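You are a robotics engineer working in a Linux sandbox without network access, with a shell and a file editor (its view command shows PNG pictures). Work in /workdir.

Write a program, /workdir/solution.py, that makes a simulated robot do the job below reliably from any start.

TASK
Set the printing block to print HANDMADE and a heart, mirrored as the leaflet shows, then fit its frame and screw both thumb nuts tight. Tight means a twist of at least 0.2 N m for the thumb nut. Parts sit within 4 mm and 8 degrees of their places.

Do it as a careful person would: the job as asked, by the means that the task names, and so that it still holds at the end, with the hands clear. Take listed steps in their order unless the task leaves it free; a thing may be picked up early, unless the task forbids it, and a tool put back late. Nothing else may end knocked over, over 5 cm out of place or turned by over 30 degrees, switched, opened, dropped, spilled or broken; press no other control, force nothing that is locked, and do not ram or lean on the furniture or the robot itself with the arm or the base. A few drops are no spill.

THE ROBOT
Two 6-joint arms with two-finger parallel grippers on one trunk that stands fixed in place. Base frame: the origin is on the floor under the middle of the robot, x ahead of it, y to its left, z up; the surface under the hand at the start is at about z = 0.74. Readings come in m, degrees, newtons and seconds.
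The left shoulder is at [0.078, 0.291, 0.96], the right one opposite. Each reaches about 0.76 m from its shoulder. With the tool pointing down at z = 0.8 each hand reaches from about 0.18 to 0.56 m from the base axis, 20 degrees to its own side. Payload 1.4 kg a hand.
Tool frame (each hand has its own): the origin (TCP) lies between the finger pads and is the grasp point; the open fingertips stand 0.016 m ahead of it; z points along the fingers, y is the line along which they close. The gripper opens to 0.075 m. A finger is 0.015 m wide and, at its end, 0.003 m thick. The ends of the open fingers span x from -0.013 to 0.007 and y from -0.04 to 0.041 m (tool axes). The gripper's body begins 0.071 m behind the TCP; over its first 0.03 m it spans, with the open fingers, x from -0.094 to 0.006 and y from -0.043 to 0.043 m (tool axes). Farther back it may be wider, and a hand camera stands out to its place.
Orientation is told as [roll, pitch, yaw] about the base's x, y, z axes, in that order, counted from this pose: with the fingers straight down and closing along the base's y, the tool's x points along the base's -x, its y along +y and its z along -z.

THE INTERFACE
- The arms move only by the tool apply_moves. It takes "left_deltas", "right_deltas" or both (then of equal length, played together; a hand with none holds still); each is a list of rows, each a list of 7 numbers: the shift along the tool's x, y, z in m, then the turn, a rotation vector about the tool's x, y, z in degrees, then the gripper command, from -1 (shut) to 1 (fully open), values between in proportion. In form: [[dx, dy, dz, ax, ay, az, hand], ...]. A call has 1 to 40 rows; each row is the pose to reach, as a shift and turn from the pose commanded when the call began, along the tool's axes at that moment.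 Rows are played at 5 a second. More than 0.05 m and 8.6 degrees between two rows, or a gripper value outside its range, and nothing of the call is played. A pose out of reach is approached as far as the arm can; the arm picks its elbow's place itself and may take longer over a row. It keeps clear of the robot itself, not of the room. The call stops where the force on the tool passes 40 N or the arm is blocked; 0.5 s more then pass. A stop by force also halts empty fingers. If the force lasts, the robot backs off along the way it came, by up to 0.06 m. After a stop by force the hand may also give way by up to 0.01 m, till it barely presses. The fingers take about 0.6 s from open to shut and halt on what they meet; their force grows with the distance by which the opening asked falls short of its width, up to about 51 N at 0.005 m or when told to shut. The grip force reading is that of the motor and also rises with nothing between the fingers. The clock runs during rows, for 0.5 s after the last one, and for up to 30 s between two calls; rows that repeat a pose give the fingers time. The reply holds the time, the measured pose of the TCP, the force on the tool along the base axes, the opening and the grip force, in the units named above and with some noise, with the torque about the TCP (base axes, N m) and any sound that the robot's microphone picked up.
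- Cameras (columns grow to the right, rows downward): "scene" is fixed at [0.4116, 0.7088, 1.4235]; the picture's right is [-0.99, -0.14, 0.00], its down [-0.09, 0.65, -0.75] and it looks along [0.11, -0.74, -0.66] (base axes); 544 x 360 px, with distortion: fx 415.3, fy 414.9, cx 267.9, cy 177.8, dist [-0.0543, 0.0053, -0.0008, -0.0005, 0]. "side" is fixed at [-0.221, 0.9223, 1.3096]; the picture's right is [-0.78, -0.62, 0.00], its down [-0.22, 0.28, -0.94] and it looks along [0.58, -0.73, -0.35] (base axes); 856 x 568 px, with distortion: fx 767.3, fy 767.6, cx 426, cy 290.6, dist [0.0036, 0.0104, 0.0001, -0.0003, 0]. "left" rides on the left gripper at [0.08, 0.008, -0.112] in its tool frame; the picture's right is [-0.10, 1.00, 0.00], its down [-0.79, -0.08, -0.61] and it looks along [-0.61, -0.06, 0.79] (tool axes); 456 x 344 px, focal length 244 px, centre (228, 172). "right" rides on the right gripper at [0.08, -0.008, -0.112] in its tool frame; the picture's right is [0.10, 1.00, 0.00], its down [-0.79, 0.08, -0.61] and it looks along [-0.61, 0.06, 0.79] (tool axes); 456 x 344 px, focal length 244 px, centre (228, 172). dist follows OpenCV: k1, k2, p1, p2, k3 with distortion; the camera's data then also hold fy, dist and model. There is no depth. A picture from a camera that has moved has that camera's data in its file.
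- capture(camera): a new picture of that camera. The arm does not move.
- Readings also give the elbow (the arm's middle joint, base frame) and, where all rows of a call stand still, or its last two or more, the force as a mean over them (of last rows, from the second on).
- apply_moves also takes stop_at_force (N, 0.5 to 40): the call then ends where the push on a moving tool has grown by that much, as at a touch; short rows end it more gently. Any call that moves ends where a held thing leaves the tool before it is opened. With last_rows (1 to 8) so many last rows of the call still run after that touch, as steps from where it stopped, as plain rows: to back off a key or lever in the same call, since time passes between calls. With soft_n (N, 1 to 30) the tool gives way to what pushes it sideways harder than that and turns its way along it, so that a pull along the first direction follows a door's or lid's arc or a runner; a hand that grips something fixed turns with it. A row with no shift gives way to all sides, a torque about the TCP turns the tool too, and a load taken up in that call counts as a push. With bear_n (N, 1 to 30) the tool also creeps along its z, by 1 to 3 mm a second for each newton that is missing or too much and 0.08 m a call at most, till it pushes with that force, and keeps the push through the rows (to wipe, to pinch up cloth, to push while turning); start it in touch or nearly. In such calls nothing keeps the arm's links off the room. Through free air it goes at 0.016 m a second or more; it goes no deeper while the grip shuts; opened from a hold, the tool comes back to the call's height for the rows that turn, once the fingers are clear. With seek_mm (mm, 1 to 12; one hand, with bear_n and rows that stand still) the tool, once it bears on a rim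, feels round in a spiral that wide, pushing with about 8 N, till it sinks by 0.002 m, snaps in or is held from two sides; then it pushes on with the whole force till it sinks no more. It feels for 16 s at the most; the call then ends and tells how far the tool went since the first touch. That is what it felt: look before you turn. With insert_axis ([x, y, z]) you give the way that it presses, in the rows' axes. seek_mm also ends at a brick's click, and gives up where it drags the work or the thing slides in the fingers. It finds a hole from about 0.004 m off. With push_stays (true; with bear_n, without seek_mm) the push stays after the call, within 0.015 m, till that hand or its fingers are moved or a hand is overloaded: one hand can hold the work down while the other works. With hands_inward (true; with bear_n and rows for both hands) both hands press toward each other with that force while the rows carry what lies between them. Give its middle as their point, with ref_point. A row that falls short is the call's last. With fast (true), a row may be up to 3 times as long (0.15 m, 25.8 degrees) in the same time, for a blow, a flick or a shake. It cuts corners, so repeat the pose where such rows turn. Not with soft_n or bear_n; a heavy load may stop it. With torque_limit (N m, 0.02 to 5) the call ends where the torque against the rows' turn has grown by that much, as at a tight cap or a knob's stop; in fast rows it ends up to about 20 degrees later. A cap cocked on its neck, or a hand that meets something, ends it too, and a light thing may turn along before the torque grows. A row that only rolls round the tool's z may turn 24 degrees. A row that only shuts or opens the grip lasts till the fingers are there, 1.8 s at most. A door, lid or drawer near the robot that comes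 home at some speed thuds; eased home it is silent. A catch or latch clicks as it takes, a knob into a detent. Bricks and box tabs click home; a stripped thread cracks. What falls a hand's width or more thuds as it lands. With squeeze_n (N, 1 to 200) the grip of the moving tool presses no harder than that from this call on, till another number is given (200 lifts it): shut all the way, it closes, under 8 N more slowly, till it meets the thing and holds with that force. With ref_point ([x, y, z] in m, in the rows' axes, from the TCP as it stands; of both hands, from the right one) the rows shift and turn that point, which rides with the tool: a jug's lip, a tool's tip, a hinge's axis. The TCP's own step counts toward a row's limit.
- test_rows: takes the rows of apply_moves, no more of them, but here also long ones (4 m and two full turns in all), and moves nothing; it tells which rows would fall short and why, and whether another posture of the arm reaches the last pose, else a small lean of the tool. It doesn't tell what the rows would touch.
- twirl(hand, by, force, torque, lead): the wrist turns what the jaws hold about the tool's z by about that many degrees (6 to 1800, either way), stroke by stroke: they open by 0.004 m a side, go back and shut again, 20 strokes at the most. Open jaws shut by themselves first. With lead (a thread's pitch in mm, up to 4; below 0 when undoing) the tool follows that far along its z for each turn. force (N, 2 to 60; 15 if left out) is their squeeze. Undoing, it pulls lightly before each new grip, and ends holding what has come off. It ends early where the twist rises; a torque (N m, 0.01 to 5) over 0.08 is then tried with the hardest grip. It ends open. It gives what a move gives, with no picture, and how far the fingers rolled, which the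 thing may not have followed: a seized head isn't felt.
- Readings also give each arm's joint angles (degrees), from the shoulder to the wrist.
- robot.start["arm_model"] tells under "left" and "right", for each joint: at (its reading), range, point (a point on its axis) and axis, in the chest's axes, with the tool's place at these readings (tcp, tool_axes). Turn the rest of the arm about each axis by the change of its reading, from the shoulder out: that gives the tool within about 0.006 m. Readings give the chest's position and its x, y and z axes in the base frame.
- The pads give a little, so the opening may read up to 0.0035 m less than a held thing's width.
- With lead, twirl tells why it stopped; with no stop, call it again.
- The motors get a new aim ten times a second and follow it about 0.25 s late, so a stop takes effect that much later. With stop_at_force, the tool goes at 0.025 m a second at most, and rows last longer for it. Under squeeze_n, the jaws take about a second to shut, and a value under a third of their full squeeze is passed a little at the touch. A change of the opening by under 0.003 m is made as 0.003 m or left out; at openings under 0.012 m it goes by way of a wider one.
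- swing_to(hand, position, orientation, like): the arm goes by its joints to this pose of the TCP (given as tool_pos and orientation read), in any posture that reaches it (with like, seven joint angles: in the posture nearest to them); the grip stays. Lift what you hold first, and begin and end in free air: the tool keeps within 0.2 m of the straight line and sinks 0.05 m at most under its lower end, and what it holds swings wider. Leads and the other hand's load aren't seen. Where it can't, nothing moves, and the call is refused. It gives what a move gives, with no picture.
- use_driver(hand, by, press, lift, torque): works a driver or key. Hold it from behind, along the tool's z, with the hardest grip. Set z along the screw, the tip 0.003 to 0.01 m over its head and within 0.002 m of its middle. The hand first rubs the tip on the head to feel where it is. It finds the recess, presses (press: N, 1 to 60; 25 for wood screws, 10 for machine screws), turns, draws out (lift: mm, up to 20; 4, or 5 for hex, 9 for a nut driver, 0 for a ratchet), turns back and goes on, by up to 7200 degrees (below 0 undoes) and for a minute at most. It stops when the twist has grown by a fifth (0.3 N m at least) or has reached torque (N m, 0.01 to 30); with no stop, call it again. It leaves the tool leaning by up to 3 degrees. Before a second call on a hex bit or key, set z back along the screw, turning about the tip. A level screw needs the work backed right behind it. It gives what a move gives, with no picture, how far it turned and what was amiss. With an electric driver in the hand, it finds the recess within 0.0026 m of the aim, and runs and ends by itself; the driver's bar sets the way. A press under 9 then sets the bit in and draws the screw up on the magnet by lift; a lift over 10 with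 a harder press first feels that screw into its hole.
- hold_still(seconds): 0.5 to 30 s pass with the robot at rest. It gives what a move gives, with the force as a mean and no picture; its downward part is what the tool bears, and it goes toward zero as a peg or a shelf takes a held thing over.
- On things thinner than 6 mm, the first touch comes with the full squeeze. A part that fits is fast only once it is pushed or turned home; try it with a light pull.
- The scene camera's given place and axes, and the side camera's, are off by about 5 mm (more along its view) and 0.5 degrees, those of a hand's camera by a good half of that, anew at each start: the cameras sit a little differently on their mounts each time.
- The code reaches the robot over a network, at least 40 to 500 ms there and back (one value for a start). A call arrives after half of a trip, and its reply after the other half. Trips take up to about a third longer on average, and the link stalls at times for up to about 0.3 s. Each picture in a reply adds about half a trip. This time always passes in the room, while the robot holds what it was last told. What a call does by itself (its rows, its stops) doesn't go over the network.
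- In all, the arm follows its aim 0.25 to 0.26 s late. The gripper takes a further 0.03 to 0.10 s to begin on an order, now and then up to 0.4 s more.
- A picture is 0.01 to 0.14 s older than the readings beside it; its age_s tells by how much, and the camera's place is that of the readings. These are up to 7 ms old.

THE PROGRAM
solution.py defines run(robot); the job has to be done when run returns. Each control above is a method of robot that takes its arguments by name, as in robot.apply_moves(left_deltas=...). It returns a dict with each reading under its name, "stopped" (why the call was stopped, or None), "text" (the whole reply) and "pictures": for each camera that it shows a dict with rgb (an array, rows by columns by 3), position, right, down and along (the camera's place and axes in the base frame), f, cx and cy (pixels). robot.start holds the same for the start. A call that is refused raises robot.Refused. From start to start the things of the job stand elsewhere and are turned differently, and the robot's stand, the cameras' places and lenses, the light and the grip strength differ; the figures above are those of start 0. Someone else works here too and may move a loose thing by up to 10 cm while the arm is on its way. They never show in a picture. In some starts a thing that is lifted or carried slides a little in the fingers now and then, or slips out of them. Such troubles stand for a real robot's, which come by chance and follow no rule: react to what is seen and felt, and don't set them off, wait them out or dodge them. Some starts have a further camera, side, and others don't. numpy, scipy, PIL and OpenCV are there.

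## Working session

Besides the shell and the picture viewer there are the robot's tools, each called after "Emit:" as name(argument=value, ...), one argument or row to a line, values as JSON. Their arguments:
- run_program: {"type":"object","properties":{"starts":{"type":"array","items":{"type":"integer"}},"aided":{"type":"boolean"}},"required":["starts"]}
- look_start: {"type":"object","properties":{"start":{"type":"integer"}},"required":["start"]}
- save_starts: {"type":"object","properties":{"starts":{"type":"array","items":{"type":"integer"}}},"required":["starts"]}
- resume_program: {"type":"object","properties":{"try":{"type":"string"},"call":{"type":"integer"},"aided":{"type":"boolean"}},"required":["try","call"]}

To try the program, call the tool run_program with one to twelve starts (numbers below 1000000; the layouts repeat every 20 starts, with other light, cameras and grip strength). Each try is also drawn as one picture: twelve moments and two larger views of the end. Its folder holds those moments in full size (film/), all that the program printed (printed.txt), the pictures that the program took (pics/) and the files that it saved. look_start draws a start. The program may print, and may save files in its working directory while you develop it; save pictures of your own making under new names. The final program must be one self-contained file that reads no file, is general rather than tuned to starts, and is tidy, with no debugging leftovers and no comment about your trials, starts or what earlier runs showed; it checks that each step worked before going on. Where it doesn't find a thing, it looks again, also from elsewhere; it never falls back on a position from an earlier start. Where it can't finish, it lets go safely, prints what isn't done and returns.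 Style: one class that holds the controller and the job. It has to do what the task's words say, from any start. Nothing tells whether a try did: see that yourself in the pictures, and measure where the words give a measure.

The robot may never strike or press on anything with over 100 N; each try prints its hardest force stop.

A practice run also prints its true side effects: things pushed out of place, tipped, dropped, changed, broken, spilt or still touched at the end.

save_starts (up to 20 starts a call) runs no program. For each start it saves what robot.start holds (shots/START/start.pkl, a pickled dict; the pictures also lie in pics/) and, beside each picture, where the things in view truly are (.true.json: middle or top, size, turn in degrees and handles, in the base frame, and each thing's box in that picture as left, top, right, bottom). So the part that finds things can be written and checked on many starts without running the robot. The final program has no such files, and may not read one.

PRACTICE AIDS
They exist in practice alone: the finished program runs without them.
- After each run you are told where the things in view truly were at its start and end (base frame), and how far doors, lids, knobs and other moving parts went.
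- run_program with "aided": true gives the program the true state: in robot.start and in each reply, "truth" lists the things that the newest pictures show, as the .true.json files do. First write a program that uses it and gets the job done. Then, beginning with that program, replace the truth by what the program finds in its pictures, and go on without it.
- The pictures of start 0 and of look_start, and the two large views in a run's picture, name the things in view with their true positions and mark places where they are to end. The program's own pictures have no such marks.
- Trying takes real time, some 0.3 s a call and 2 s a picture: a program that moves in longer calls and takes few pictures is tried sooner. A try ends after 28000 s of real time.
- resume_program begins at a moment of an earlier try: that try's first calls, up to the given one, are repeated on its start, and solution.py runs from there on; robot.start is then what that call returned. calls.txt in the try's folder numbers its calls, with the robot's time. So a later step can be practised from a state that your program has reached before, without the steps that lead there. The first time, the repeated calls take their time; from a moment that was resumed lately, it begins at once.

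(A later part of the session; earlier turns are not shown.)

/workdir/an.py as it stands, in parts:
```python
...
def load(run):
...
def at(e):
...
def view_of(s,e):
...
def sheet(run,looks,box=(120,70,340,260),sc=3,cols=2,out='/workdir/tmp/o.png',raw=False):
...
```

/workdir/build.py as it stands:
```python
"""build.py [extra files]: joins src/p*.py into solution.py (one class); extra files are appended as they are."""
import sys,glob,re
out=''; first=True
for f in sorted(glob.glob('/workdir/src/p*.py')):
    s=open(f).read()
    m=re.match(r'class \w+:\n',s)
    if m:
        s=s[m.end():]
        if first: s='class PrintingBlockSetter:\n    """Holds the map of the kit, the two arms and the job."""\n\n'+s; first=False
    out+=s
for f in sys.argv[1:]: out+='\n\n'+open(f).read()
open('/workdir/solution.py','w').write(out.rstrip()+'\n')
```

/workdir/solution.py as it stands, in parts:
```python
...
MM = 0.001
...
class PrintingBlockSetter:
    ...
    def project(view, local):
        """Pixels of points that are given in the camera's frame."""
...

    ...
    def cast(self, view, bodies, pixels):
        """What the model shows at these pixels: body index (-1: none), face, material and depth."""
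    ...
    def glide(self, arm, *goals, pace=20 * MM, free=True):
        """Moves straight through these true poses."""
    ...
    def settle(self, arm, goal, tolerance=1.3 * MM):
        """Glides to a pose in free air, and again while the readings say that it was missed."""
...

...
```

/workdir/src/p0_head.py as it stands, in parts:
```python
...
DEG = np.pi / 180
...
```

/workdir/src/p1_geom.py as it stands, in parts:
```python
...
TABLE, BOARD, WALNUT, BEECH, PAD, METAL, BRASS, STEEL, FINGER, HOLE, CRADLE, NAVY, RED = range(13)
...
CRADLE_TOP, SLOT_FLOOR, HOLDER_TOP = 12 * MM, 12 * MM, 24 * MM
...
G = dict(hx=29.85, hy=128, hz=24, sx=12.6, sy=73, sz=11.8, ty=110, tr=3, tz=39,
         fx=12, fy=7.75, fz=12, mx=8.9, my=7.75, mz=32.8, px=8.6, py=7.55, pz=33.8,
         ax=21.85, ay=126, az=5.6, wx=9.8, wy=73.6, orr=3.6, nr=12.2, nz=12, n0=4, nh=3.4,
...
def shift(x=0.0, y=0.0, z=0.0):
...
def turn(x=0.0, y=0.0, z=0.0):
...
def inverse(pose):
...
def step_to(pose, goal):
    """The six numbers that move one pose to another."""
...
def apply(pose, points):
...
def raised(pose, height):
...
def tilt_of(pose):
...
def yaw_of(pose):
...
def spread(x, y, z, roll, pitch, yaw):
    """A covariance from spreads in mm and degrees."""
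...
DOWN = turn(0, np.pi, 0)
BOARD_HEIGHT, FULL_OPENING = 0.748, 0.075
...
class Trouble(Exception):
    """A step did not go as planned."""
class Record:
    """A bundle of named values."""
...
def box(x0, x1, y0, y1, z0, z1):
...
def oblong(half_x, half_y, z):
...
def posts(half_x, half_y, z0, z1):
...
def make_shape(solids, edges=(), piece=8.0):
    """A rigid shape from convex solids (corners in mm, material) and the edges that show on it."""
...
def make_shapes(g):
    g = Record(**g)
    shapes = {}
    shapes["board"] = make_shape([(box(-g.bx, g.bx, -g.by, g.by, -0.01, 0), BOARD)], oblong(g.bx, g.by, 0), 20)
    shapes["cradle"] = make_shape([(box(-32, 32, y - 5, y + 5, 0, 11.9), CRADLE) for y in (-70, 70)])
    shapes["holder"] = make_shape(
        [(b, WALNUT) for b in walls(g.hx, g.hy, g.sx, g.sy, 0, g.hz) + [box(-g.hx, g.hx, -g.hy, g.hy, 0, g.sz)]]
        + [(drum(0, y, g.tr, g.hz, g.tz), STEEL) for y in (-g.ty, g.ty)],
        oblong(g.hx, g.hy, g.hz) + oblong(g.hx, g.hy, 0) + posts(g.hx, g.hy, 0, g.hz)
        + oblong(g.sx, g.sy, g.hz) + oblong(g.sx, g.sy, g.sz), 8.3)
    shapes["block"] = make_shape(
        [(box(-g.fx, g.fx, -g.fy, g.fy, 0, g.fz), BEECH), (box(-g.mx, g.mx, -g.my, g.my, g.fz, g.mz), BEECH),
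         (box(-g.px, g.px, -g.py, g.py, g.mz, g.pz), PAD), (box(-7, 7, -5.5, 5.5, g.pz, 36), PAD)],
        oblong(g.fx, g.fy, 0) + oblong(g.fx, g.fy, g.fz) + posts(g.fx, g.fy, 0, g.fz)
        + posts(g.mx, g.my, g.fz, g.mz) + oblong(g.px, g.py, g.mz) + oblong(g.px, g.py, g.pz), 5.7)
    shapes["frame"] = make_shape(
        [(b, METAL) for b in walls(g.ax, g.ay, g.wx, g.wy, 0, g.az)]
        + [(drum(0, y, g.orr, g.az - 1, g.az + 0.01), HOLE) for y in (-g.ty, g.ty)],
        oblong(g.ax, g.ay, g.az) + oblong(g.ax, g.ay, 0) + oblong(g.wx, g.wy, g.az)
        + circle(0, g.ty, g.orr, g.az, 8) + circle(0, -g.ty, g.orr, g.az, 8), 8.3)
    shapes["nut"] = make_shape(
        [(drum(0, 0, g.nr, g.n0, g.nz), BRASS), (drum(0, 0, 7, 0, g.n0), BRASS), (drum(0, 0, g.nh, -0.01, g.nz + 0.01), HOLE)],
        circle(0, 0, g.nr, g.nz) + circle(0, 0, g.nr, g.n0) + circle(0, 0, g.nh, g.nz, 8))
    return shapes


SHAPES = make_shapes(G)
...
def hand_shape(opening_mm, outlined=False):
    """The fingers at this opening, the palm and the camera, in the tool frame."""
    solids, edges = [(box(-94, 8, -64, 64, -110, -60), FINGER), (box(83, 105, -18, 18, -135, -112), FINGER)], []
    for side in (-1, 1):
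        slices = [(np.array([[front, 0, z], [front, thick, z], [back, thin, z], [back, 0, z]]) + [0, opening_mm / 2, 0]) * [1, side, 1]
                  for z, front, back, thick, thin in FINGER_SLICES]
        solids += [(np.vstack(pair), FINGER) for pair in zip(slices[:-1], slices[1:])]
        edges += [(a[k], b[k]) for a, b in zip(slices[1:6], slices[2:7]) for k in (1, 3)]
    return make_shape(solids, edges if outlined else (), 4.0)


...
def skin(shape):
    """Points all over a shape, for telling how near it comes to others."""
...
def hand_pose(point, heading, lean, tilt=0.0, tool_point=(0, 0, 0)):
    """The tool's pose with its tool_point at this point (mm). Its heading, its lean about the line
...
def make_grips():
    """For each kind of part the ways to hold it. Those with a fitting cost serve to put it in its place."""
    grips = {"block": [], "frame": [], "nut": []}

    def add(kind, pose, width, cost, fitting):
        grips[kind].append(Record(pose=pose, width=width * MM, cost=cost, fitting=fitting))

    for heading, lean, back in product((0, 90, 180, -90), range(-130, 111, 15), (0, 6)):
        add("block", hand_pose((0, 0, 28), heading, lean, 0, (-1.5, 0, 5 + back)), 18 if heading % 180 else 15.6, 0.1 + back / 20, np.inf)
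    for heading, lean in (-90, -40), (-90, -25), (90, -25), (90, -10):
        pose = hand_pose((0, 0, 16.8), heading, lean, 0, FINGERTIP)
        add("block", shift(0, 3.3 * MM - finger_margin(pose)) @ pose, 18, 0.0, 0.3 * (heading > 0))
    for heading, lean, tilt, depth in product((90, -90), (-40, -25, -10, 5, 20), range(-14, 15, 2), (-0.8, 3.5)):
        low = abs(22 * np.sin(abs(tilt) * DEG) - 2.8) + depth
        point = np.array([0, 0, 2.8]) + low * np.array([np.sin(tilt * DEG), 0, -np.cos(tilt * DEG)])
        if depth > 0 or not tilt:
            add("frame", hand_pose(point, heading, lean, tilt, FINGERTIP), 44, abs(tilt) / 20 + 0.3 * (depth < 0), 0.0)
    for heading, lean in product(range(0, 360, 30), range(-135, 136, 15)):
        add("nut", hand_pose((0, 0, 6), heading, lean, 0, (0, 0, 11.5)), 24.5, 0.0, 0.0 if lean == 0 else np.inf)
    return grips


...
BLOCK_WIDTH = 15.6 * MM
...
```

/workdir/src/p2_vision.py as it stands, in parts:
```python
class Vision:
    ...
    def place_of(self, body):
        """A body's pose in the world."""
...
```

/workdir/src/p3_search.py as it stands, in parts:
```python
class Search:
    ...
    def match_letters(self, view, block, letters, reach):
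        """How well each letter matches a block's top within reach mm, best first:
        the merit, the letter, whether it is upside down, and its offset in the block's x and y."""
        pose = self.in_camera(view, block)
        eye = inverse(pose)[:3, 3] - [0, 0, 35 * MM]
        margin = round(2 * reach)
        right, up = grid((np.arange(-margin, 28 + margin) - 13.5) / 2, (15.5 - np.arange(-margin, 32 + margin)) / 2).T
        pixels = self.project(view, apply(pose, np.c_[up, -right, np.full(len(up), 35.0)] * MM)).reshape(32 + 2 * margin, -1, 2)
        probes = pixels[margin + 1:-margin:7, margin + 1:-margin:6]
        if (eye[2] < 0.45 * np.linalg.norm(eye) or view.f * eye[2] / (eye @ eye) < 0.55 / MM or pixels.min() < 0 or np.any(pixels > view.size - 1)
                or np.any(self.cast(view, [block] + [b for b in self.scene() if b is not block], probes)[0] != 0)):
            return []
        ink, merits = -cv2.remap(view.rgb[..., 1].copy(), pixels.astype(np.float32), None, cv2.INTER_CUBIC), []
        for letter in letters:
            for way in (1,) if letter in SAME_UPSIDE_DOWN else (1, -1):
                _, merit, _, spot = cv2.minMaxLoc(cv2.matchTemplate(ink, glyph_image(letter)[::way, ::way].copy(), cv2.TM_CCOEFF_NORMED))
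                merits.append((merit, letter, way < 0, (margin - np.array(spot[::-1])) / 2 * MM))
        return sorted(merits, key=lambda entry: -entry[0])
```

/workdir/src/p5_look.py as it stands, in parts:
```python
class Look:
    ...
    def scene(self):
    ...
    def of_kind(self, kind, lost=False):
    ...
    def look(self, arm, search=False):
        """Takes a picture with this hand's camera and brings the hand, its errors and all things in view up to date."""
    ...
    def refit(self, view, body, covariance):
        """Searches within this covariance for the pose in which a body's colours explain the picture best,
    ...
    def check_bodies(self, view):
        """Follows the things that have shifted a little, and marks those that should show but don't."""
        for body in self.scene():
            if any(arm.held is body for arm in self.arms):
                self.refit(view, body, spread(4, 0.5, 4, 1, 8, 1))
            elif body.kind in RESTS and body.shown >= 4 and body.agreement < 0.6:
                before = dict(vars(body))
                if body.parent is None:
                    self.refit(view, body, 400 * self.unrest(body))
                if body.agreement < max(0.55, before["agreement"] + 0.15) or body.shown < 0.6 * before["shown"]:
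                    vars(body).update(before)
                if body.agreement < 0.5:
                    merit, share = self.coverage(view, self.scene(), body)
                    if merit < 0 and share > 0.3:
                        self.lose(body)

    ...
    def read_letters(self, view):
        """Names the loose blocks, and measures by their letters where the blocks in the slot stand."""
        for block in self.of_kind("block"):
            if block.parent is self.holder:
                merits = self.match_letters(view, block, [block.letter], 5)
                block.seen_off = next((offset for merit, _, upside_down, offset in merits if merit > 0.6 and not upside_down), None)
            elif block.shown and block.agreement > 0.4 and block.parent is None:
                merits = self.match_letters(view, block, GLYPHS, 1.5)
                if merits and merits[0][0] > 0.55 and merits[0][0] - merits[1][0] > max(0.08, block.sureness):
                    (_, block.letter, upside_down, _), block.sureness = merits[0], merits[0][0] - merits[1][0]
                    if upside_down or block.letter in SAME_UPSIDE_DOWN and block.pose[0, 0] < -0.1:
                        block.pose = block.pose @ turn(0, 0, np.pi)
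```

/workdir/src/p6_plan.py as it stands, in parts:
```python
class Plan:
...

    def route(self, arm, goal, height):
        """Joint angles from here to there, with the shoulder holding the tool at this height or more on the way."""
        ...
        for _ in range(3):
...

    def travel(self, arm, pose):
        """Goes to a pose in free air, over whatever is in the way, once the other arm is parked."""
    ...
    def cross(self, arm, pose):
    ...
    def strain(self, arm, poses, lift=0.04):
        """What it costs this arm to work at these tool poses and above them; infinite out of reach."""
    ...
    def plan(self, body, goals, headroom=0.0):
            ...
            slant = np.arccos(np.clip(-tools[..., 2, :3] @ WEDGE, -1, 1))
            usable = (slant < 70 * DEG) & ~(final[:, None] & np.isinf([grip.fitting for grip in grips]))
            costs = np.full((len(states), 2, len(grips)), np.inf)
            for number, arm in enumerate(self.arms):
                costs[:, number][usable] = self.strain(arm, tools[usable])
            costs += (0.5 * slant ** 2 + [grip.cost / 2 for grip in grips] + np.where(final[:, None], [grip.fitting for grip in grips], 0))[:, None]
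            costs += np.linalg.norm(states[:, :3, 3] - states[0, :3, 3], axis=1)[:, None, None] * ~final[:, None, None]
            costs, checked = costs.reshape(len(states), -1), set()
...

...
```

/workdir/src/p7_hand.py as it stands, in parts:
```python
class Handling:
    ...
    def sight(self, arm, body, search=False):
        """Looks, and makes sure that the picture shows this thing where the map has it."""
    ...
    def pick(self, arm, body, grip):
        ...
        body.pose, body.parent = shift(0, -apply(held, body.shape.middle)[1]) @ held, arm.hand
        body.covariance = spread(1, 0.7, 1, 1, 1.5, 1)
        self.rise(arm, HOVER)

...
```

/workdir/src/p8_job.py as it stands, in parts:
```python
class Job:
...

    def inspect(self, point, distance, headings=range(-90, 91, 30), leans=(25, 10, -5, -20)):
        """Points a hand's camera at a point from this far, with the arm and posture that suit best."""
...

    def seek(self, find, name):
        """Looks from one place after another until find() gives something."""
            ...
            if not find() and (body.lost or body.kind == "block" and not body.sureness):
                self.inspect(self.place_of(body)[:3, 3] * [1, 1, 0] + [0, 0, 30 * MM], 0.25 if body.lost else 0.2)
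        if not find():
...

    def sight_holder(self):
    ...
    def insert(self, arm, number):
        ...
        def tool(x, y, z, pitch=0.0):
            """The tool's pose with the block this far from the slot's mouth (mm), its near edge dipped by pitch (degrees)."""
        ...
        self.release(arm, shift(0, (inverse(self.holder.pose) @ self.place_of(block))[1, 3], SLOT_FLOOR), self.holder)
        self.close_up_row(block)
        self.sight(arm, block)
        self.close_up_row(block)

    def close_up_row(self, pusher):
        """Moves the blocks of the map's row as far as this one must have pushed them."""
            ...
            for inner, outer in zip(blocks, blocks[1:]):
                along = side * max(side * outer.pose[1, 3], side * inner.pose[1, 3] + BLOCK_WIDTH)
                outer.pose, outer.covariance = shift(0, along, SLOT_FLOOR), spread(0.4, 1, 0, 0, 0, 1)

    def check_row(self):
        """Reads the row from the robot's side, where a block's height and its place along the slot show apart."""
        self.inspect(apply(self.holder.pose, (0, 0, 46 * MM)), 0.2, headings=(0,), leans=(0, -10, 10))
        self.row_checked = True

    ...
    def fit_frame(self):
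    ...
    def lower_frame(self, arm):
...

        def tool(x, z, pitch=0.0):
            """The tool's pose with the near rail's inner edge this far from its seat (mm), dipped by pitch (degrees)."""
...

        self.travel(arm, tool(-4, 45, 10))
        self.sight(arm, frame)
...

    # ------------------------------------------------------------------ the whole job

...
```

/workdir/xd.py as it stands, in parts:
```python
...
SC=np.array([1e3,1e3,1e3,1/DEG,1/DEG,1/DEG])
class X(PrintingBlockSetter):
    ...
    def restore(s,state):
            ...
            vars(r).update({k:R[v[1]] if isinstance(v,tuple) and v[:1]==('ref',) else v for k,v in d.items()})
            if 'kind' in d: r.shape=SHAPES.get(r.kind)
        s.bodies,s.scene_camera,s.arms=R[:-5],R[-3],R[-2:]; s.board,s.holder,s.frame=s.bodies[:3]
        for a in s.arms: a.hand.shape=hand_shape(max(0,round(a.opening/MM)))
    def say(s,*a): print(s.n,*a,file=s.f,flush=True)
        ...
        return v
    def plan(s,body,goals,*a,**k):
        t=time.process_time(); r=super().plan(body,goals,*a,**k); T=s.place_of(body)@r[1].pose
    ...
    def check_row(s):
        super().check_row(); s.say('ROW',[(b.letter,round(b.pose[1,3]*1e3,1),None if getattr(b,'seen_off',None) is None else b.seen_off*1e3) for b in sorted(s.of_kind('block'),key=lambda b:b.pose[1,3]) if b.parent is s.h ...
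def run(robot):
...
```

View /workdir/tmp/o.png

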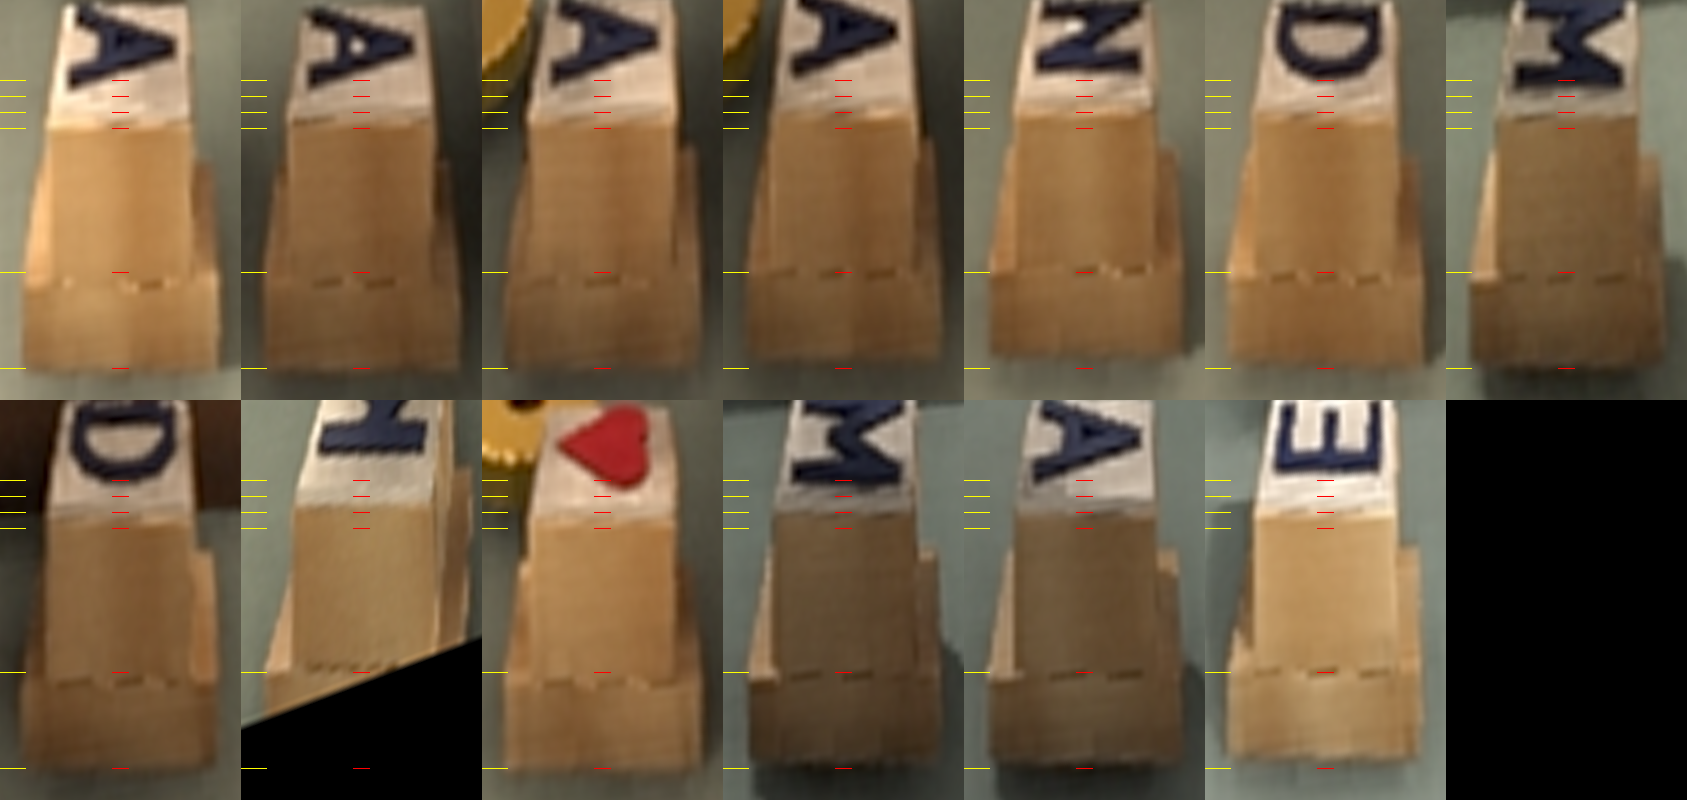

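```bash
cd /workdir && python3 - <<'E'
p='src/p1_geom.py'; s=open(p).read()
s=s.replace('''[(box(-g.fx, g.fx, -g.fy, g.fy, 0, g.fz), BEECH), (box''','''[(box(-g.fx, g.fx, -g.fy, g.fy, g.f0, g.fz), BEECH), (box(-10, 10, -6, 6, 0, g.f0), BEECH), (box''')
s=s.replace("oblong(g.fx, g.fy, 0) + oblong(g.fx, g.fy, g.fz) + posts(g.fx, g.fy, 0, g.fz)","oblong(g.fx, g.fy, g.f0) + oblong(g.fx, g.fy, g.fz) + posts(g.fx, g.fy, g.f0, g.fz)")
s=s.replace("fx=12, fy=7.75, fz=12,","fx=12, fy=7.75, fz=12, f0=0.6,").replace("mz=32.8","mz=31.7")
open(p,'w').write(s)
E
python3 build.py xd.py
cat > /tmp/a8.py <<'E'
exec(open('/workdir/an.py').read())
data=[]
for run in ('013_start1','013_start3'):
  L=[e for e in load(run) if 'pic' in e]; prev=False
  for e in L:
    s=at(e); a=s.arms[e['arm']=='right']
    if a.held and a.held.kind=='block' and not prev and s.place_of(a.held)[2,3]>.05 and abs(s.place_of(a.held)[0,0])>.9: data.append((s,view_of(s,e),a,e))
    prev=bool(a.held)
print(len(data))
for f0,mz,pz in (0.05,32.8,33.8),(.6,31.7,33.8),(.3,32,34),(.6,31.2,33.5),(.3,31.5,34),(.6,32,34):
    sh=make_shapes({**G,'f0':f0,'mz':mz,'pz':pz})['block']; R=[]
    for s,v,a,e in data:
        b=a.held; old=dict(vars(b)); b.shape=sh
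        s.refit(v,b,spread(4,.5,4,1,8,1)); s.refit(v,b,spread(4,.5,4,1,8,1))
        th=[t for t in e['truth'] if 'holder' in t['name']][0]; t=max([t for t in e['truth'] if 'block' in t['name']],key=lambda t:t['centre'][2])
        P=s.place_of(b); c=apply(P,[0,0,.018])-s.holder.pose[:3,3]-(np.array(t['centre'])-np.r_[th['centre'][:2],BOARD_HEIGHT])
        side=np.sign(a.hand.pose[1,0]); R.append([c[1]*1e3*side,c[2]*1e3,-(inverse(s.holder.pose)@P)[1,2]/DEG*side,b.agreement*10]); vars(b).update(old)
    R=np.array(R); print(f0,mz,pz,'toward cam, z, roll, agr: mean',R.mean(0),'std',R.std(0),'max',abs(R).max(0),flush=True)
E
OMP_NUM_THREADS=1 python3 /tmp/a8.py
```

```text
24
0.05 32.8 33.8 toward cam, z, roll, agr: mean [ 0.2  1.  -2.6  6.5] std [1.  0.8 1.8 0.7] max [2.7 2.5 5.  7.7]
0.6 31.7 33.8 toward cam, z, roll, agr: mean [0.3 1.3 0.4 7.2] std [0.7 0.5 1.2 0.8] max [1.8 2.3 5.7 8.8]
0.3 32 34 toward cam, z, roll, agr: mean [ 0.2  1.2 -0.5  7. ] std [0.9 0.7 2.  0.7] max [2.5 2.5 5.9 8.3]
0.6 31.2 33.5 toward cam, z, roll, agr: mean [0.  1.1 2.2 7.3] std [0.8 0.6 1.6 0.9] max [1.7 2.4 7.5 9.3]
0.3 31.5 34 toward cam, z, roll, agr: mean [0.1 1.3 0.5 7.4] std [1.  0.8 1.9 0.9] max [3.3 2.7 7.5 9.1]
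0.6 32 34 toward cam, z, roll, agr: mean [ 0.2  1.1 -0.1  7.1] std [0.9 0.6 1.4 0.9] max [2.  2.4 4.9 9.3]
```

```bash
cd /workdir && cat > /tmp/a9.py <<'E'
exec(open('/workdir/an.py').read())
for run,k in (('013_start1',67),('013_start1',66),('013_start1',55),('013_start1',47)):
  e=[e for e in load(run) if 'pic' in e][k-1]; s=at(e); v=view_of(s,e)
  print(k,[(b.letter,round(b.pose[1,3]*1e3,1),[(round(m,2),u,o*1e3) for m,_,u,o in s.match_letters(v,b,[b.letter],5)[:1]]) for b in sorted(s.of_kind('block'),key=lambda b:b.pose[1,3]) if b.parent is s.holder])
E
OMP_NUM_THREADS=1 python3 /tmp/a9.py;  grep -v "  move" runs/013_start3/trace.txt | grep -v "look.*s  $" | grep -v STEP | awk '$1>215' | cut -c1-230
```

```text
67 [('H', -66.0, []), ('A', -49.4, []), ('N', -34.1, []), ('D', -17.2, []), ('M', -1.0, []), ('A', 14.9, []), ('D', 32.0, []), ('E', 47.2, []), ('heart', 64.0, [])]
66 [('H', -66.0, []), ('A', -49.3, []), ('N', -33.4, []), ('D', -17.2, []), ('M', -1.1, []), ('A', 14.7, []), ('D', 32.2, [(0.81, False, array([ 0. , -1.5]))]), ('E', 47.7, [(0.72, False, array([ 0.5, -1.5]))]), ('heart', 63.9, [(0.95, False, array([0.5, 0.5]))])]
55 [('H', -65.9, []), ('A', -49.2, []), ('N', -33.4, []), ('D', -16.2, []), ('M', -1.1, []), ('A', 14.5, []), ('D', 32.2, [])]
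47 [('H', -65.3, []), ('A', -49.1, []), ('N', -33.6, []), ('D', -16.2, []), ('M', 3.3, []), ('A', 18.7, [])]
217 look 58 l True 157 0.75 inn [ 1.2  0.6  0.6  0.  -0.3  0.2] 0.8s ('held', 53, 1.0, array([-2.2, -0.1,  2. , -0.4,  0.1,  0.6])) [('block', 'D', 6, 0.33, False), ('block', 'A', 11, 0.18, False), ('block', 'E', 12, 0.5, False), 
221 look 59 l True 210 0.7 inn [ 0.7  1.  -0.1  0.1  0.2  0.1] 0.4s  [('holder', None, 55, 0.53, False), ('block', 'N', 4, 0.5, False), ('block', 'D', 9, 0.33, False), ('block', 'A', 13, 0.46, False), ('block', 'M', 10, 0.5, False
221 PLAN frame None left psi 91 slant 20 [67. 81.  0.  0. -0. -0.] 2.5s
224 look 60 l True 311 0.7 inn [-0.7 -1.2  1.   0.   0.1 -0.1] 0.9s  [('block', 'N', 13, 0.46, False), ('block', 'D', 21, 0.52, False), ('nut', None, 31, 0.52, False), ('nut', None, 28, 0.57, False), ('block', 'A', 22, 0.55, False
232 look 61 l True 165 0.77 inn [-0.5 -0.3 -0.7  0.1  0.2  0. ] 0.8s ('held', 45, 1.0, array([ 0.5,  0.5,  0.8, -1.2, -0.9, -0.3])) [('nut', None, 16, 0.5, False), ('block', 'D', 14, 0.5, False)]
236 look 62 l True 220 0.79 inn [ 1.4  1.4  0.8 -0.   0.1 -0. ] 0.4s  [('nut', None, 26, 0.5, False), ('block', 'A', 9, 0.33, False), ('block', 'D', 15, 0.47, False)]
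238 PLAN frame None left psi -89 slant 10 None 0.4s
249 look 64 l True 187 0.76 inn [ 1.  -0.3 -0.7 -0.2 -0.  -0. ] 0.4s ('held', 53, 0.94, array([-0.2,  0.4, -1.6, -0.3, -0.2,  0.1])) [('block', 'A', 4, 0.5, False), ('block', 'N', 6, 0.33, False), ('block', 'E', 6, 0.5, False), ('
254 look 65 l True 242 0.69 inn [ 0.2  0.2  0.6 -0.1  0.1 -0. ] 1.1s ('held', 56, 0.96, array([-0.8, -0.1,  0.3, -0.6,  0.2,  0.1])) [('block', 'A', 14, 0.36, True), ('block', 'N', 12, 0.33, False), ('nut', None, 29, 0.52, False),
257 look 66 l True 168 0.75 inn [ 0.  -0.  -0.3 -0.  -0.1 -0.1] 0.6s ('held', 32, 0.94, array([ 0.7,  0.1, -0.9, -0. ,  0. ,  0. ])) [('block', 'A', 0, 0.0, True), ('block', 'N', 7, 0.29, False), ('block', 'heart', 7, 0.43, False)
260 look 67 l True 200 0.74 inn [-2.5  2.8 -0.9  0.5  0.3 -0.1] 1.5s ('held', 60, 0.98, array([-0.6,  0.1,  0.5, -1. ,  0. ,  0.2])) [('holder', None, 55, 0.58, False), ('block', 'A', 0, 0.0, True), ('nut', None, 19, 0.47, False),
264 look 68 l True 252 0.76 inn [-1.7  0.6  0.5 -0.2 -0.2  0. ] 0.4s  [('block', 'A', 0, 0.0, True), ('block', 'heart', 18, 0.56, False), ('nut', None, 29, 0.55, False), ('block', 'E', 13, 0.54, False), ('block', 'H', 0, 0.0, True
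266 look 69 l True 358 0.75 inn [ 0.9  0.1  0.  -0.1  0.   0.1] 0.6s  [('block', 'A', 0, 0.0, True), ('block', 'N', 18, 0.5, False), ('nut', None, 26, 0.58, False), ('nut', None, 29, 0.55, False), ('block', 'A', 9, 0.56, False), (
268 look 70 l True 359 0.75 inn [ 0.1  0.5  0.3  0.2  0.1 -0.1] 0.8s  [('block', 'A', 0, 0.0, True), ('block', 'N', 17, 0.53, False), ('block', 'D', 14, 0.5, False), ('nut', None, 26, 0.54, False), ('block', 'K', 27, 0.59, False),
270 look 71 l True 407 0.78 inn [ 0.3 -1.  -0.4  0.  -0.2 -0.1] 0.9s  [('block', 'A', 0, 0.0, True), ('block', 'N', 21, 0.38, False), ('nut', None, 27, 0.56, False), ('block', 'H', 0, 0.0, True), ('block', 'D', 6, 0.5, False)]
272 look 72 l True 299 0.83 inn [ 0.6 -0.6  0.7 -0.2 -0.1 -0. ] 0.4s  [('block', 'A', 0, 0.0, True), ('block', 'E', 12, 0.58, False), ('block', 'H', 0, 0.0, True)]
274 look 73 l True 154 0.94 inn [ 0.4 -1.3  0.6 -0.2 -0.1 -0.2] 0.5s  [('block', 'A', 0, 0.0, True), ('block', 'H', 0, 0.0, True)]
277 look 74 r True 383 0.72 inn [ 0.1  0.4  0.2  0.  -0.1 -0. ] 0.5s  [('block', 'A', 0, 0.0, True), ('block', 'D', 10, 0.3, False), ('nut', None, 30, 0.07, False), ('nut', None, 28, 0.57, False), ('block', 'A', 22, 0.36, False), 
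279 look 75 r True 179 0.83 inn [-0.1 -0.4 -0.4  0.1 -0.1 -0.1] 0.4s  [('block', 'A', 0, 0.0, True), ('block', 'N', 16, 0.25, False), ('block', 'H', 0, 0.0, True)]
281 look 76 r True 56 0.91 inn [ 0.2 -0.1 -0.2  0.  -0.  -0.1] 0.4s  [('block', 'A', 0, 0.0, True), ('block', 'H', 0, 0.0, True)]
281 TROUBLE the H is not found
283 look 77 r True 296 0.68 inn [-0.3 -1.4 -0.2 -0.  -0.1  0.2] 0.8s  [('block', 'A', 0, 0.0, True), ('block', 'N', 25, 0.28, False), ('block', 'A', 16, 0.44, False), ('block', 'H', 0, 0.0, True), ('block', 'D', 10, 0.5, False)]
285 look 78 r True 329 0.73 inn [ 0.2 -0.1  0.2  0.   0.1  0.1] 1.2s  [('block', 'A', 0, 0.0, True), ('block', 'N', 21, 0.38, False), ('block', 'heart', 10, 0.5, False), ('nut', None, 30, 0.5, False), ('nut', None, 27, 0.59, False
288 look 79 l True 401 0.76 inn [ 0.5 -0.5 -0.1  0.2  0.   0.2] 1.2s  [('block', 'A', 0, 0.0, True), ('block', 'N', 16, 0.44, False), ('block', 'D', 12, 0.5, False), ('nut', None, 27, 0.37, False), ('block', 'A', 21, 0.52, False),
290 look 80 l True 298 0.8 inn [ 0.1 -0.4  0.1 -0.1 -0.1 -0.1] 0.5s  [('block', 'A', 0, 0.0, True), ('block', 'E', 17, 0.53, False), ('block', 'H', 0, 0.0, True)]
292 look 81 l True 154 0.93 inn [-0.4 -1.   0.4 -0.1 -0.1 -0.1] 0.5s  [('block', 'A', 0, 0.0, True), ('block', 'H', 0, 0.0, True)]
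295 look 82 r True 396 0.71 inn [ 0.6 -0.3  0.1  0.1  0.   0.1] 0.5s  [('block', 'A', 0, 0.0, True), ('block', 'N', 4, 0.25, False), ('nut', None, 28, 0.39, False), ('block', 'A', 21, 0.33, False), ('block', 'E', 16, 0.19, False),
297 look 83 r True 176 0.8 inn [ 0.6 -0.4 -0.1  0.2 -0.   0.1] 0.4s  [('block', 'A', 0, 0.0, True), ('block', 'N', 16, 0.25, False), ('block', 'H', 0, 0.0, True)]
299 look 84 r True 57 0.91 inn [ 0.1  1.1 -0.1 -0.  -0.   0.1] 0.5s  [('block', 'A', 0, 0.0, True), ('block', 'H', 0, 0.0, True)]
299 TROUBLE the H is not found
299 END [('b', None, 46.0, 0.5, 0.0, 0.0, 0.0, -0.7), ('h', None, 0.0, 0.0, 0.0, 0.0, 0.0, 0.0), ('f', None, 68.4, 61.3, 0.0, 0.0, 0.0, -0.9), ('c', None, 135.3, -1.5, 0.0, 0.0, 0.0, -0.9), ('b', 'A', -0.3, -48.9, 12.0, 0.0, -0.0,
```

```bash
cd /workdir && python3 - <<'E'
p='src/p3_search.py'; s=open(p).read()
old=s[s.index("        pixels = self.project(view, apply(pose, np.c_[up"):s.index("        ink, merits =")]
new='''        points = apply(pose, np.c_[up, -right, np.full(len(up), 35.0)] * MM).reshape(32 + 2 * margin, -1, 3)
        pixels, probes = self.project(view, points), points[margin + 1:-margin:7, margin + 1:-margin:6]
        if (eye[2] < 0.45 * np.linalg.norm(eye) or view.f * eye[2] / (eye @ eye) < 0.55 / MM or pixels.min() < 0 or np.any(pixels > view.size - 1)
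                or np.any(self.cast(view, self.scene(), self.project(view, probes))[3] < probes[..., 2] - 4 * MM)):
            return []
'''
s=s.replace(old,new); open(p,'w').write(s)

p='src/p1_geom.py'; s=open(p).read()
s=s.replace('''    shapes["frame"] = make_shape(''','''    shapes["type"] = Record(**{**vars(shapes["block"]), "pieces": np.zeros((0, 2, 3))})
    shapes["frame"] = make_shape(''')
s=s.replace('''    def add(kind, pose, width, cost, fitting):
        grips[kind].append(Record(pose=pose, width=width * MM, cost=cost, fitting=fitting))''','''    def add(kind, pose, width, cost, fitting):
        grips[kind].append(Record(pose=pose, width=width * MM, cost=cost, fitting=np.broadcast_to(fitting, 2)))''')
s=s.replace('''abs(tilt) / 20 + 0.3 * (depth < 0), 0.0)''','''abs(tilt) / 20 + 0.3 * (depth < 0),
                np.where((heading == np.array([-90, 90])) & (lean < -20) & (depth > 0), (lean + 40) / 50, np.inf))''')
s=s.replace('''Those with a fitting cost serve to put it in its place."""''','''Those with a finite fitting cost for an arm serve to put it in its place."""''')
s=s.replace('''solids, edges = [(box(-94, 8, -64, 64, -110, -60), FINGER), (box(83, 105, -18, 18, -135, -112), FINGER)], []''','''solids = [(box(-94, 8, -64, 64, -110, -60), FINGER), (box(83, 105, -18, 18, -135, -112), FINGER), (box(-85, 0, -45, 45, -220, -110), FINGER)]
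    edges = []''')
open(p,'w').write(s)

p='src/p6_plan.py'; s=open(p).read()
s=s.replace('''            usable = (slant < 70 * DEG) & ~(final[:, None] & np.isinf([grip.fitting for grip in grips]))
            costs = np.full((len(states), 2, len(grips)), np.inf)
            for number, arm in enumerate(self.arms):
                costs[:, number][usable] = self.strain(arm, tools[usable])
            costs += (0.5 * slant ** 2 + [grip.cost / 2 for grip in grips] + np.where(final[:, None], [grip.fitting for grip in grips], 0))[:, None]
''','''            costs = np.where(slant < 70 * DEG, 0.5 * slant ** 2 + [grip.cost / 2 for grip in grips], np.inf)[:, None]
            costs = costs + np.where(final[:, None, None], np.array([grip.fitting for grip in grips]).T, 0)
            for number, arm in enumerate(self.arms):
                usable = np.isfinite(costs[:, number])
                costs[:, number][usable] += self.strain(arm, tools[usable])
''')
s=s.replace('''    def route(self''','''    def hand_gaps(self, poses, other):
        """How near a hand in each of these poses comes to the other hand."""
        points = skin(hand_shape(75))[::3]
        local = np.array([apply(inverse(other.hand.pose) @ pose, points) for pose in poses])
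        return np.min([(local @ part.planes[:, :3].T + part.planes[:, 3]).max(2).min(1) for part in other.hand.shape.parts[:3]], axis=0)

    def route(self''')
open(p,'w').write(s)

p='src/p5_look.py'; s=open(p).read()
s=s.replace('''            if any(arm.held is body for arm in self.arms):
                self.refit(view, body, spread(4, 0.5, 4, 1, 8, 1))
''','''            if any(arm.held is body for arm in self.arms):
                if body.shown and (body.kind != "frame" or body.agreement < 0.75):
                    self.refit(view, body, spread(4, 0.5, 4, 1, 8, 1))
''')
old=s[s.index("                merits = self.match_letters(view, block, [block.letter], 5)"):s.index("            elif block.shown and block.agreement > 0.4")]
new='''                merit, _, upside_down, offset = (self.match_letters(view, block, [block.letter], 5) or [(None, None, False, None)])[0]
                block.shown, block.agreement = 0 if merit is None else 10, 0.0
                if block.shown and merit > 0.6 and not upside_down and abs(offset[0]) < 2.2 * MM:
                    block.pose, block.agreement = shift(0, offset[1]) @ block.pose, merit
'''
s=s.replace(old,new)
open(p,'w').write(s)

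p='src/p7_hand.py'; s=open(p).read()
s=s.replace('''        body.covariance = spread(1, 0.7, 1, 1, 1.5, 1)
''','''        body.shape, body.covariance = SHAPES[body.kind], spread(1, 0.7, 1, 1, 1.5, 1)
''')
open(p,'w').write(s)

p='src/p8_job.py'; s=open(p).read()
old=s[s.index("    def inspect(self"):s.index("    def seek(self")]
new='''    def viewpoint(self, arm, points, distance, headings=range(-90, 91, 30), busy=None):
        """The cost and the pose of this arm's best view of one of these points from this far, clear of a busy hand."""
        poses = np.array([shift(*point) @ hand_pose((0, 0, 0), heading, lean, 0, (10, 0, distance / MM))
                          for point, heading, lean in product(points, headings, (20, 10, 0, -10, -20, -35))])
        costs = self.strain(arm, poses, 0.01) + 2 * poses[:, 2, :3] @ (-0.33, 0, 0.94) + 0.1 * poses[:, 0, 0] + 0.3 * arm.parked
        if busy:
            gaps = self.hand_gaps(poses, busy)
            costs += np.where(gaps > 25 * MM, np.exp(-gaps / (30 * MM)), np.inf)
        return costs.min(), poses[np.argmin(costs)]

    def inspect(self, point, distance, headings=range(-90, 91, 30)):
        """Looks at a point from about this far above it, with the arm and posture that suit best."""
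        (cost, pose), arm = min(((self.viewpoint(arm, [point], distance, headings), arm) for arm in self.arms), key=lambda entry: entry[0][0])
        if np.isfinite(cost):
            arm.grip = FULL_OPENING
            self.travel(arm, pose)
            self.look(arm, search=True)

'''
s=s.replace(old,new)
s=s.replace("0.25 if body.lost else 0.2)","0.11 if body.lost else 0.06)")
s=s.replace('''        self.close_up_row(block)
        self.sight(arm, block)
''','''        block.shape, block.covariance = SHAPES["type"], None
        self.close_up_row(block)
        self.look(arm)
''')
s=s.replace('''                along = side * max(side * outer.pose[1, 3], side * inner.pose[1, 3] + BLOCK_WIDTH)
                outer.pose, outer.covariance = shift(0, along, SLOT_FLOOR), spread(0.4, 1, 0, 0, 0, 1)
''','''                outer.pose = shift(0, side * max(side * outer.pose[1, 3], side * inner.pose[1, 3] + BLOCK_WIDTH), SLOT_FLOOR)
''')
s=s.replace("0.2, headings=(0,), leans=(0, -10, 10))","0.07, headings=(0,))")
s=s.replace("(z * MM) @ turn(0, -pitch","(z * MM) @ turn(0, -pitch")
old=s[s.index("        self.travel(arm, tool(-4, 45, 10))"):s.index("    # ------------------------------------------------------------------ the whole job")]
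new='''        self.travel(arm, tool(-4, 40, 15))
        self.sight(arm, frame)
        self.settle(arm, tool(-4, 27, 22), 2 * MM)
        helper = self.watch_end(arm)
        self.watch(helper, frame)
        self.glide(arm, tool(-4, 19, 22), tool(3.5, 19, 22), tool(3.5, 18.5, 10), tool(2.5, 17.5, 3), tool(0, 17.5), pace=4 * MM, free=False)
        self.watch(helper, frame)
        self.frame_done = True

    def watch_end(self, arm):
        """Brings the other hand's camera to its end of the holder, and returns that arm."""
        helper = self.arms[arm is self.arms[0]]
        points = apply(self.holder.pose, [(0, helper.side * y * MM, 40 * MM) for y in (115, 135, 155)])
        cost, pose = self.viewpoint(helper, points, 0.06, busy=arm)
        if np.isinf(cost):
            raise Trouble("the other hand has no view of the holder")
        helper.grip = FULL_OPENING
        self.cross(helper, pose)
        return helper

    def watch(self, helper, body):
        """Measures with the helping hand's camera where a part in the other hand is."""
        body.covariance = spread(1.5, 1.5, 1, 0.5, 0.5, 0.4)
        self.sight(helper, body)
        self.sight_holder()

'''
s=s.replace(old,new)
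open(p,'w').write(s)
s=open('xd.py').read()
s=s.replace("if 'kind' in d: r.shape=SHAPES.get(r.kind)","if 'kind' in d: r.shape=SHAPES.get(r.kind)")
s=s.replace("        for a in s.arms: a.hand.shape=","        for b in s.of_kind('block'):\n            if b.parent is s.holder: b.shape=SHAPES['type']; b.covariance=None; b.pose=shift(0,b.pose[1,3],SLOT_FLOOR)\n        for a in s.arms: a.hand.shape=")
s=s.replace("None if getattr(b,'seen_off',None) is None else b.seen_off*1e3)","int(b.shown),round(b.agreement,2))")
s=s.replace("    def plan(s,","""    def rel(s,b): return (step_to(np.eye(4),inverse(s.holder.pose)@s.place_of(b))*SC).round(1)
    def watch(s,helper,body):
        p=s.rel(body)
        try: super().watch(helper,body)
        finally: s.say('WATCH',p,'->',s.rel(body),body.shown,round(body.agreement,2),s.tru(body))
    def tru(s,b):
        T=s.truth or []; h=[t for t in T if 'holder' in t['name']]; c=[t for t in T if b.kind in t['name']]
        if not h or not c: return ''
        t=min(c,key=lambda t:np.linalg.norm(np.array(t['centre'][:2])-s.place_of(b)[:2,3]))
        return 'true',s.holder.pose[:3,:3].T@(np.array(t['centre'])-np.r_[h[0]['centre'][:2],BOARD_HEIGHT])*1e3,t['tilt'],t['yaw']
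    def plan(s,""")
open('xd.py','w').write(s)
E
cat > res.py <<'E'
"""res.py RUN CALL body.py: builds solution.py that restores the logged state at that call and runs body.py (s = controller)."""
import sys,os,pickle,base64,zlib,textwrap
run,call,body=sys.argv[1],int(sys.argv[2]),sys.argv[3]
os.system('cd /workdir && python3 build.py xd.py')
f=open(f'/workdir/runs/{run}/log.pkl','rb'); st=None
try:
    while True:
        e=pickle.load(f)
        if e['n']==call: st=e['state']
except EOFError: pass
assert st
open('/workdir/solution.py','a').write('''
import base64,zlib
def run(robot):
    np.set_printoptions(precision=2,suppress=True,linewidth=250,legacy='1.25')
    s=object.__new__(X); s.robot=robot; s.f=open('trace.txt','w'); s.lf=open('log.pkl','wb'); s.n=%d; s.npic=0; s.truth=None; s.row_checked=True; s.frame_done=False
    s.restore(pickle.loads(zlib.decompress(base64.b64decode(%r)))); L,R=s.arms; s.reply=robot.start
    try:
%s
    except Trouble as t: print('TROUBLE',t)
    s.say('END')
'''%(call,base64.b64encode(zlib.compress(pickle.dumps(st))).decode(),textwrap.indent(open(body).read(),' '*8)))
E
cat > b1.py <<'E'
s.check_row()
s.fit_frame()
E
python3 res.py 013_start1 258 b1.py; cat > /tmp/a9.py <<'E'
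exec(open('/workdir/an.py').read())
for run,k in (('013_start1',67),('013_start1',66),('013_start1',55),('013_start1',47)):
  e=[e for e in load(run) if 'pic' in e][k-1]; s=at(e); v=view_of(s,e)
  print(k,[(b.letter,round(b.pose[1,3]*1e3,1),[(round(m,2),u,o*1e3) for m,_,u,o in s.match_letters(v,b,[b.letter],5)[:1]]) for b in sorted(s.of_kind('block'),key=lambda b:b.pose[1,3]) if b.parent is s.holder])
e=[e for e in load('013_start1') if 'pic' in e][66]; s=at(e); s.lf=io.BytesIO()
s.plan(s.frame,[raised(s.holder.pose,HOLDER_TOP)],.014)
e=[e for e in load('013_start1') if 'pic' in e][69]; s=at(e)
t=time.time(); c,p=s.viewpoint(s.arms[1],apply(s.holder.pose,[(0,-y*MM,.04) for y in (115,135,155)]),.06,busy=s.arms[0]); print(c,(inverse(s.holder.pose)@p)[:3,3]*1e3,yaw_of(p@DOWN)/DEG,tilt_of(p@DOWN)/DEG,s.hand_gaps([p],s.arms[0])*1e3,time.time()-t)
E
OMP_NUM_THREADS=1 python3 /tmp/a9.py
```

```text
67 [('H', -66.0, []), ('A', -49.4, []), ('N', -34.1, [(0.95, False, array([0. , 1.5]))]), ('D', -17.2, [(0.93, False, array([-0.5,  0.5]))]), ('M', -1.0, [(0.93, False, array([0., 0.]))]), ('A', 14.9, [(0.91, False, array([0., 0.]))]), ('D', 32.0, [(0.93, False, array([ 0. , -1.5]))]), ('E', 47.2, []), ('heart', 64.0, [])]
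66 [('H', -66.0, []), ('A', -49.3, []), ('N', -33.4, []), ('D', -17.2, []), ('M', -1.1, [(0.78, False, array([0., 0.]))]), ('A', 14.7, [(0.87, False, array([0.5, 0. ]))]), ('D', 32.2, [(0.81, False, array([ 0. , -1.5]))]), ('E', 47.7, [(0.72, False, array([ 0.5, -1.5]))]), ('heart', 63.9, [(0.95, False, array([0.5, 0.5]))])]
55 [('H', -65.9, []), ('A', -49.2, []), ('N', -33.4, []), ('D', -16.2, []), ('M', -1.1, []), ('A', 14.5, []), ('D', 32.2, [])]
47 [('H', -65.3, []), ('A', -49.1, []), ('N', -33.6, []), ('D', -16.2, []), ('M', 3.3, []), ('A', 18.7, [])]
0 PLAN frame None left psi -95 slant 42 None 0.2s
-1.523509711401958 [  -0.1 -184.9   93. ] -90.0 19.999999999999993 [86.4] 0.0360407829284668
```

Emit:
resume_program(
  try="013_start1",
  call=258,
  aided=true,
)

```text
start 1: the program ran to its end; ended at 582 s after 9 calls; force stops 0; side effects: type frame is still touched; picture: runs/014_start1/film.png
truly, at the start (base frame, m): type holder middle [0.492, 0.023, 0.768], turned -90.0 degrees; letter h block middle [0.572, -0.161, 0.766], turned -84.0 degrees; letter a block middle [0.501, 0.268, 0.766], turned -88.0 degrees; letter n block middle [0.571, 0.209, 0.766], turned -93.0 degrees; letter d block middle [0.431, 0.208, 0.766], turned -86.0 degrees; letter m block middle [0.502, -0.162, 0.766], turned -94.0 degrees; letter a block middle [0.502, -0.222, 0.766], turned -87.0 degrees; letter d block middle [0.572, -0.221, 0.766], turned 87.0 degrees; letter e block middle [0.432, -0.162, 0.766], turned 93.0 degrees; heart block middle [0.501, 0.208, 0.766], turned 90.0 degrees; locking frame middle [0.627, 0.024, 0.763], turned -90.0 degrees; thumb nut middle [0.418, 0.067, 0.754], turned -90.0 degrees; thumb nut middle [0.419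, -0.021, 0.754], turned -90.0 degrees; letter k block middle [0.432, -0.222, 0.766], turned -90.0 degrees; letter t block middle [0.431, 0.268, 0.766], turned -96.0 degrees; letter l block middle [0.571, 0.269, 0.766], turned -85.0 degrees
truly, at the end (base frame, m): type holder middle [0.491, 0.023, 0.767], turned -90.0 degrees; letter h block middle [0.492, -0.041, 0.778], turned -90.0 degrees; letter a block middle [0.492, -0.026, 0.778], turned -90.0 degrees; letter n block middle [0.492, -0.01, 0.778], turned -90.0 degrees; letter d block middle [0.492, 0.006, 0.778], turned -90.0 degrees; letter m block middle [0.492, 0.022, 0.778], turned -90.0 degrees; letter a block middle [0.492, 0.038, 0.778], turned -90.0 degrees; letter d block middle [0.492, 0.053, 0.778], turned -90.0 degrees; letter e block middle [0.492, 0.069, 0.778], turned -90.0 degrees; heart block middle [0.492, 0.087, 0.778], turned -90.0 degrees; locking frame middle [0.631, 0.022, 0.763], turned -90.0 degrees; thumb nut middle [0.419, 0.067, 0.754], turned -90.0 degrees; thumb nut middle [0.408, -0.027, 0.754], turned -65.0 degrees; printing project board middle [0.537, 0.023, 0.751], turned -90.0 degrees; leaflet middle [0.822, 0.02, 0.873], turned -89.0 degrees; letter l block middle [0.571, 0.268, 0.766], turned -85.0 degrees
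TROUBLE the left arm stopped: stopped in row 2 (left hand): the held thing left the tool; the commanded pose is now the measured one
```

```bash
cd /workdir && cut -c1-260 runs/014_start1/trace.txt; cat > /tmp/a1.py <<'E'
exec(open('/workdir/an.py').read())
sheet('014_start1',[1,2],box=(60,0,400,260),sc=2,cols=2)
E
python3 /tmp/a1.py; ls runs/014_start1/film | head -20
```

```text
259   move l 24 t567 miss [ 2.4 -0.   1.3 -0.4 -0.3  0.1] open 74.9 F [ 7. -4.  0.]  
260 look 1 l True 209 0.99 inn [-0.5  0.5 -0.1  0.1  0.2 -0. ] 0.5s  
260 ROW [('H', -64.5, 10, 0.95), ('A', -48.8, 10, 0.93), ('N', -32.9, 10, 0.93), ('D', -17.2, 10, 0.93), ('M', -1.1, 10, 0.9), ('A', 14.7, 10, 0.92), ('D', 30.6, 10, 0.94), ('E', 46.2, 10, 0.93), ('heart', 63.9, 10, 0.96)]
260 PLAN frame None left psi -95 slant 42 None 0.2s
261   move l 26 t574 miss [-0.6 -1.3 -2.8  0.   0.1  0.1] open 57.8 F [ 5. -2.  0.]  
262 look 2 l True 133 1.0 inn [ 0.6 -0.5 -0.1  0.1  0.1  0.2] 0.4s  
263   move l 6 t576 miss [-2.6  1.1 -0.7  0.1  0.2  0.2] open 57.8 F [-9.  3.  1.]  
264   move l 2 t578 miss [ 1.8 -0.6  1.  -0.2 -0.7  0.1] open 57.8 F [-12.   4.   2.]  
265   move l 2 t579 miss [ 2.2 -0.9  1.  -0.1 -0.8 -0.3] open 57.8 F [-12.   4.   2.]  
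266   move l 2 t580 miss [ 1.2 -0.7  0.6  0.  -0.3 -0.3] open 57.8 F [-12.   3.   2.]  
267   move l 2 t582 miss [0. 0. 0. 0. 0. 0.] open 12.2 F [ 3. -1.  0.] stopped in row 2 (left hand): the held thing left the tool; the commanded pose is now the measured one 
267 END
00_0s.png
01_30s.png
02_56s.png
03_82s.png
04_109s.png
05_138s.png
06_188s.png
07_236s.png
08_299s.png
09_380s.png
10_475s.png
11_582s.png
```

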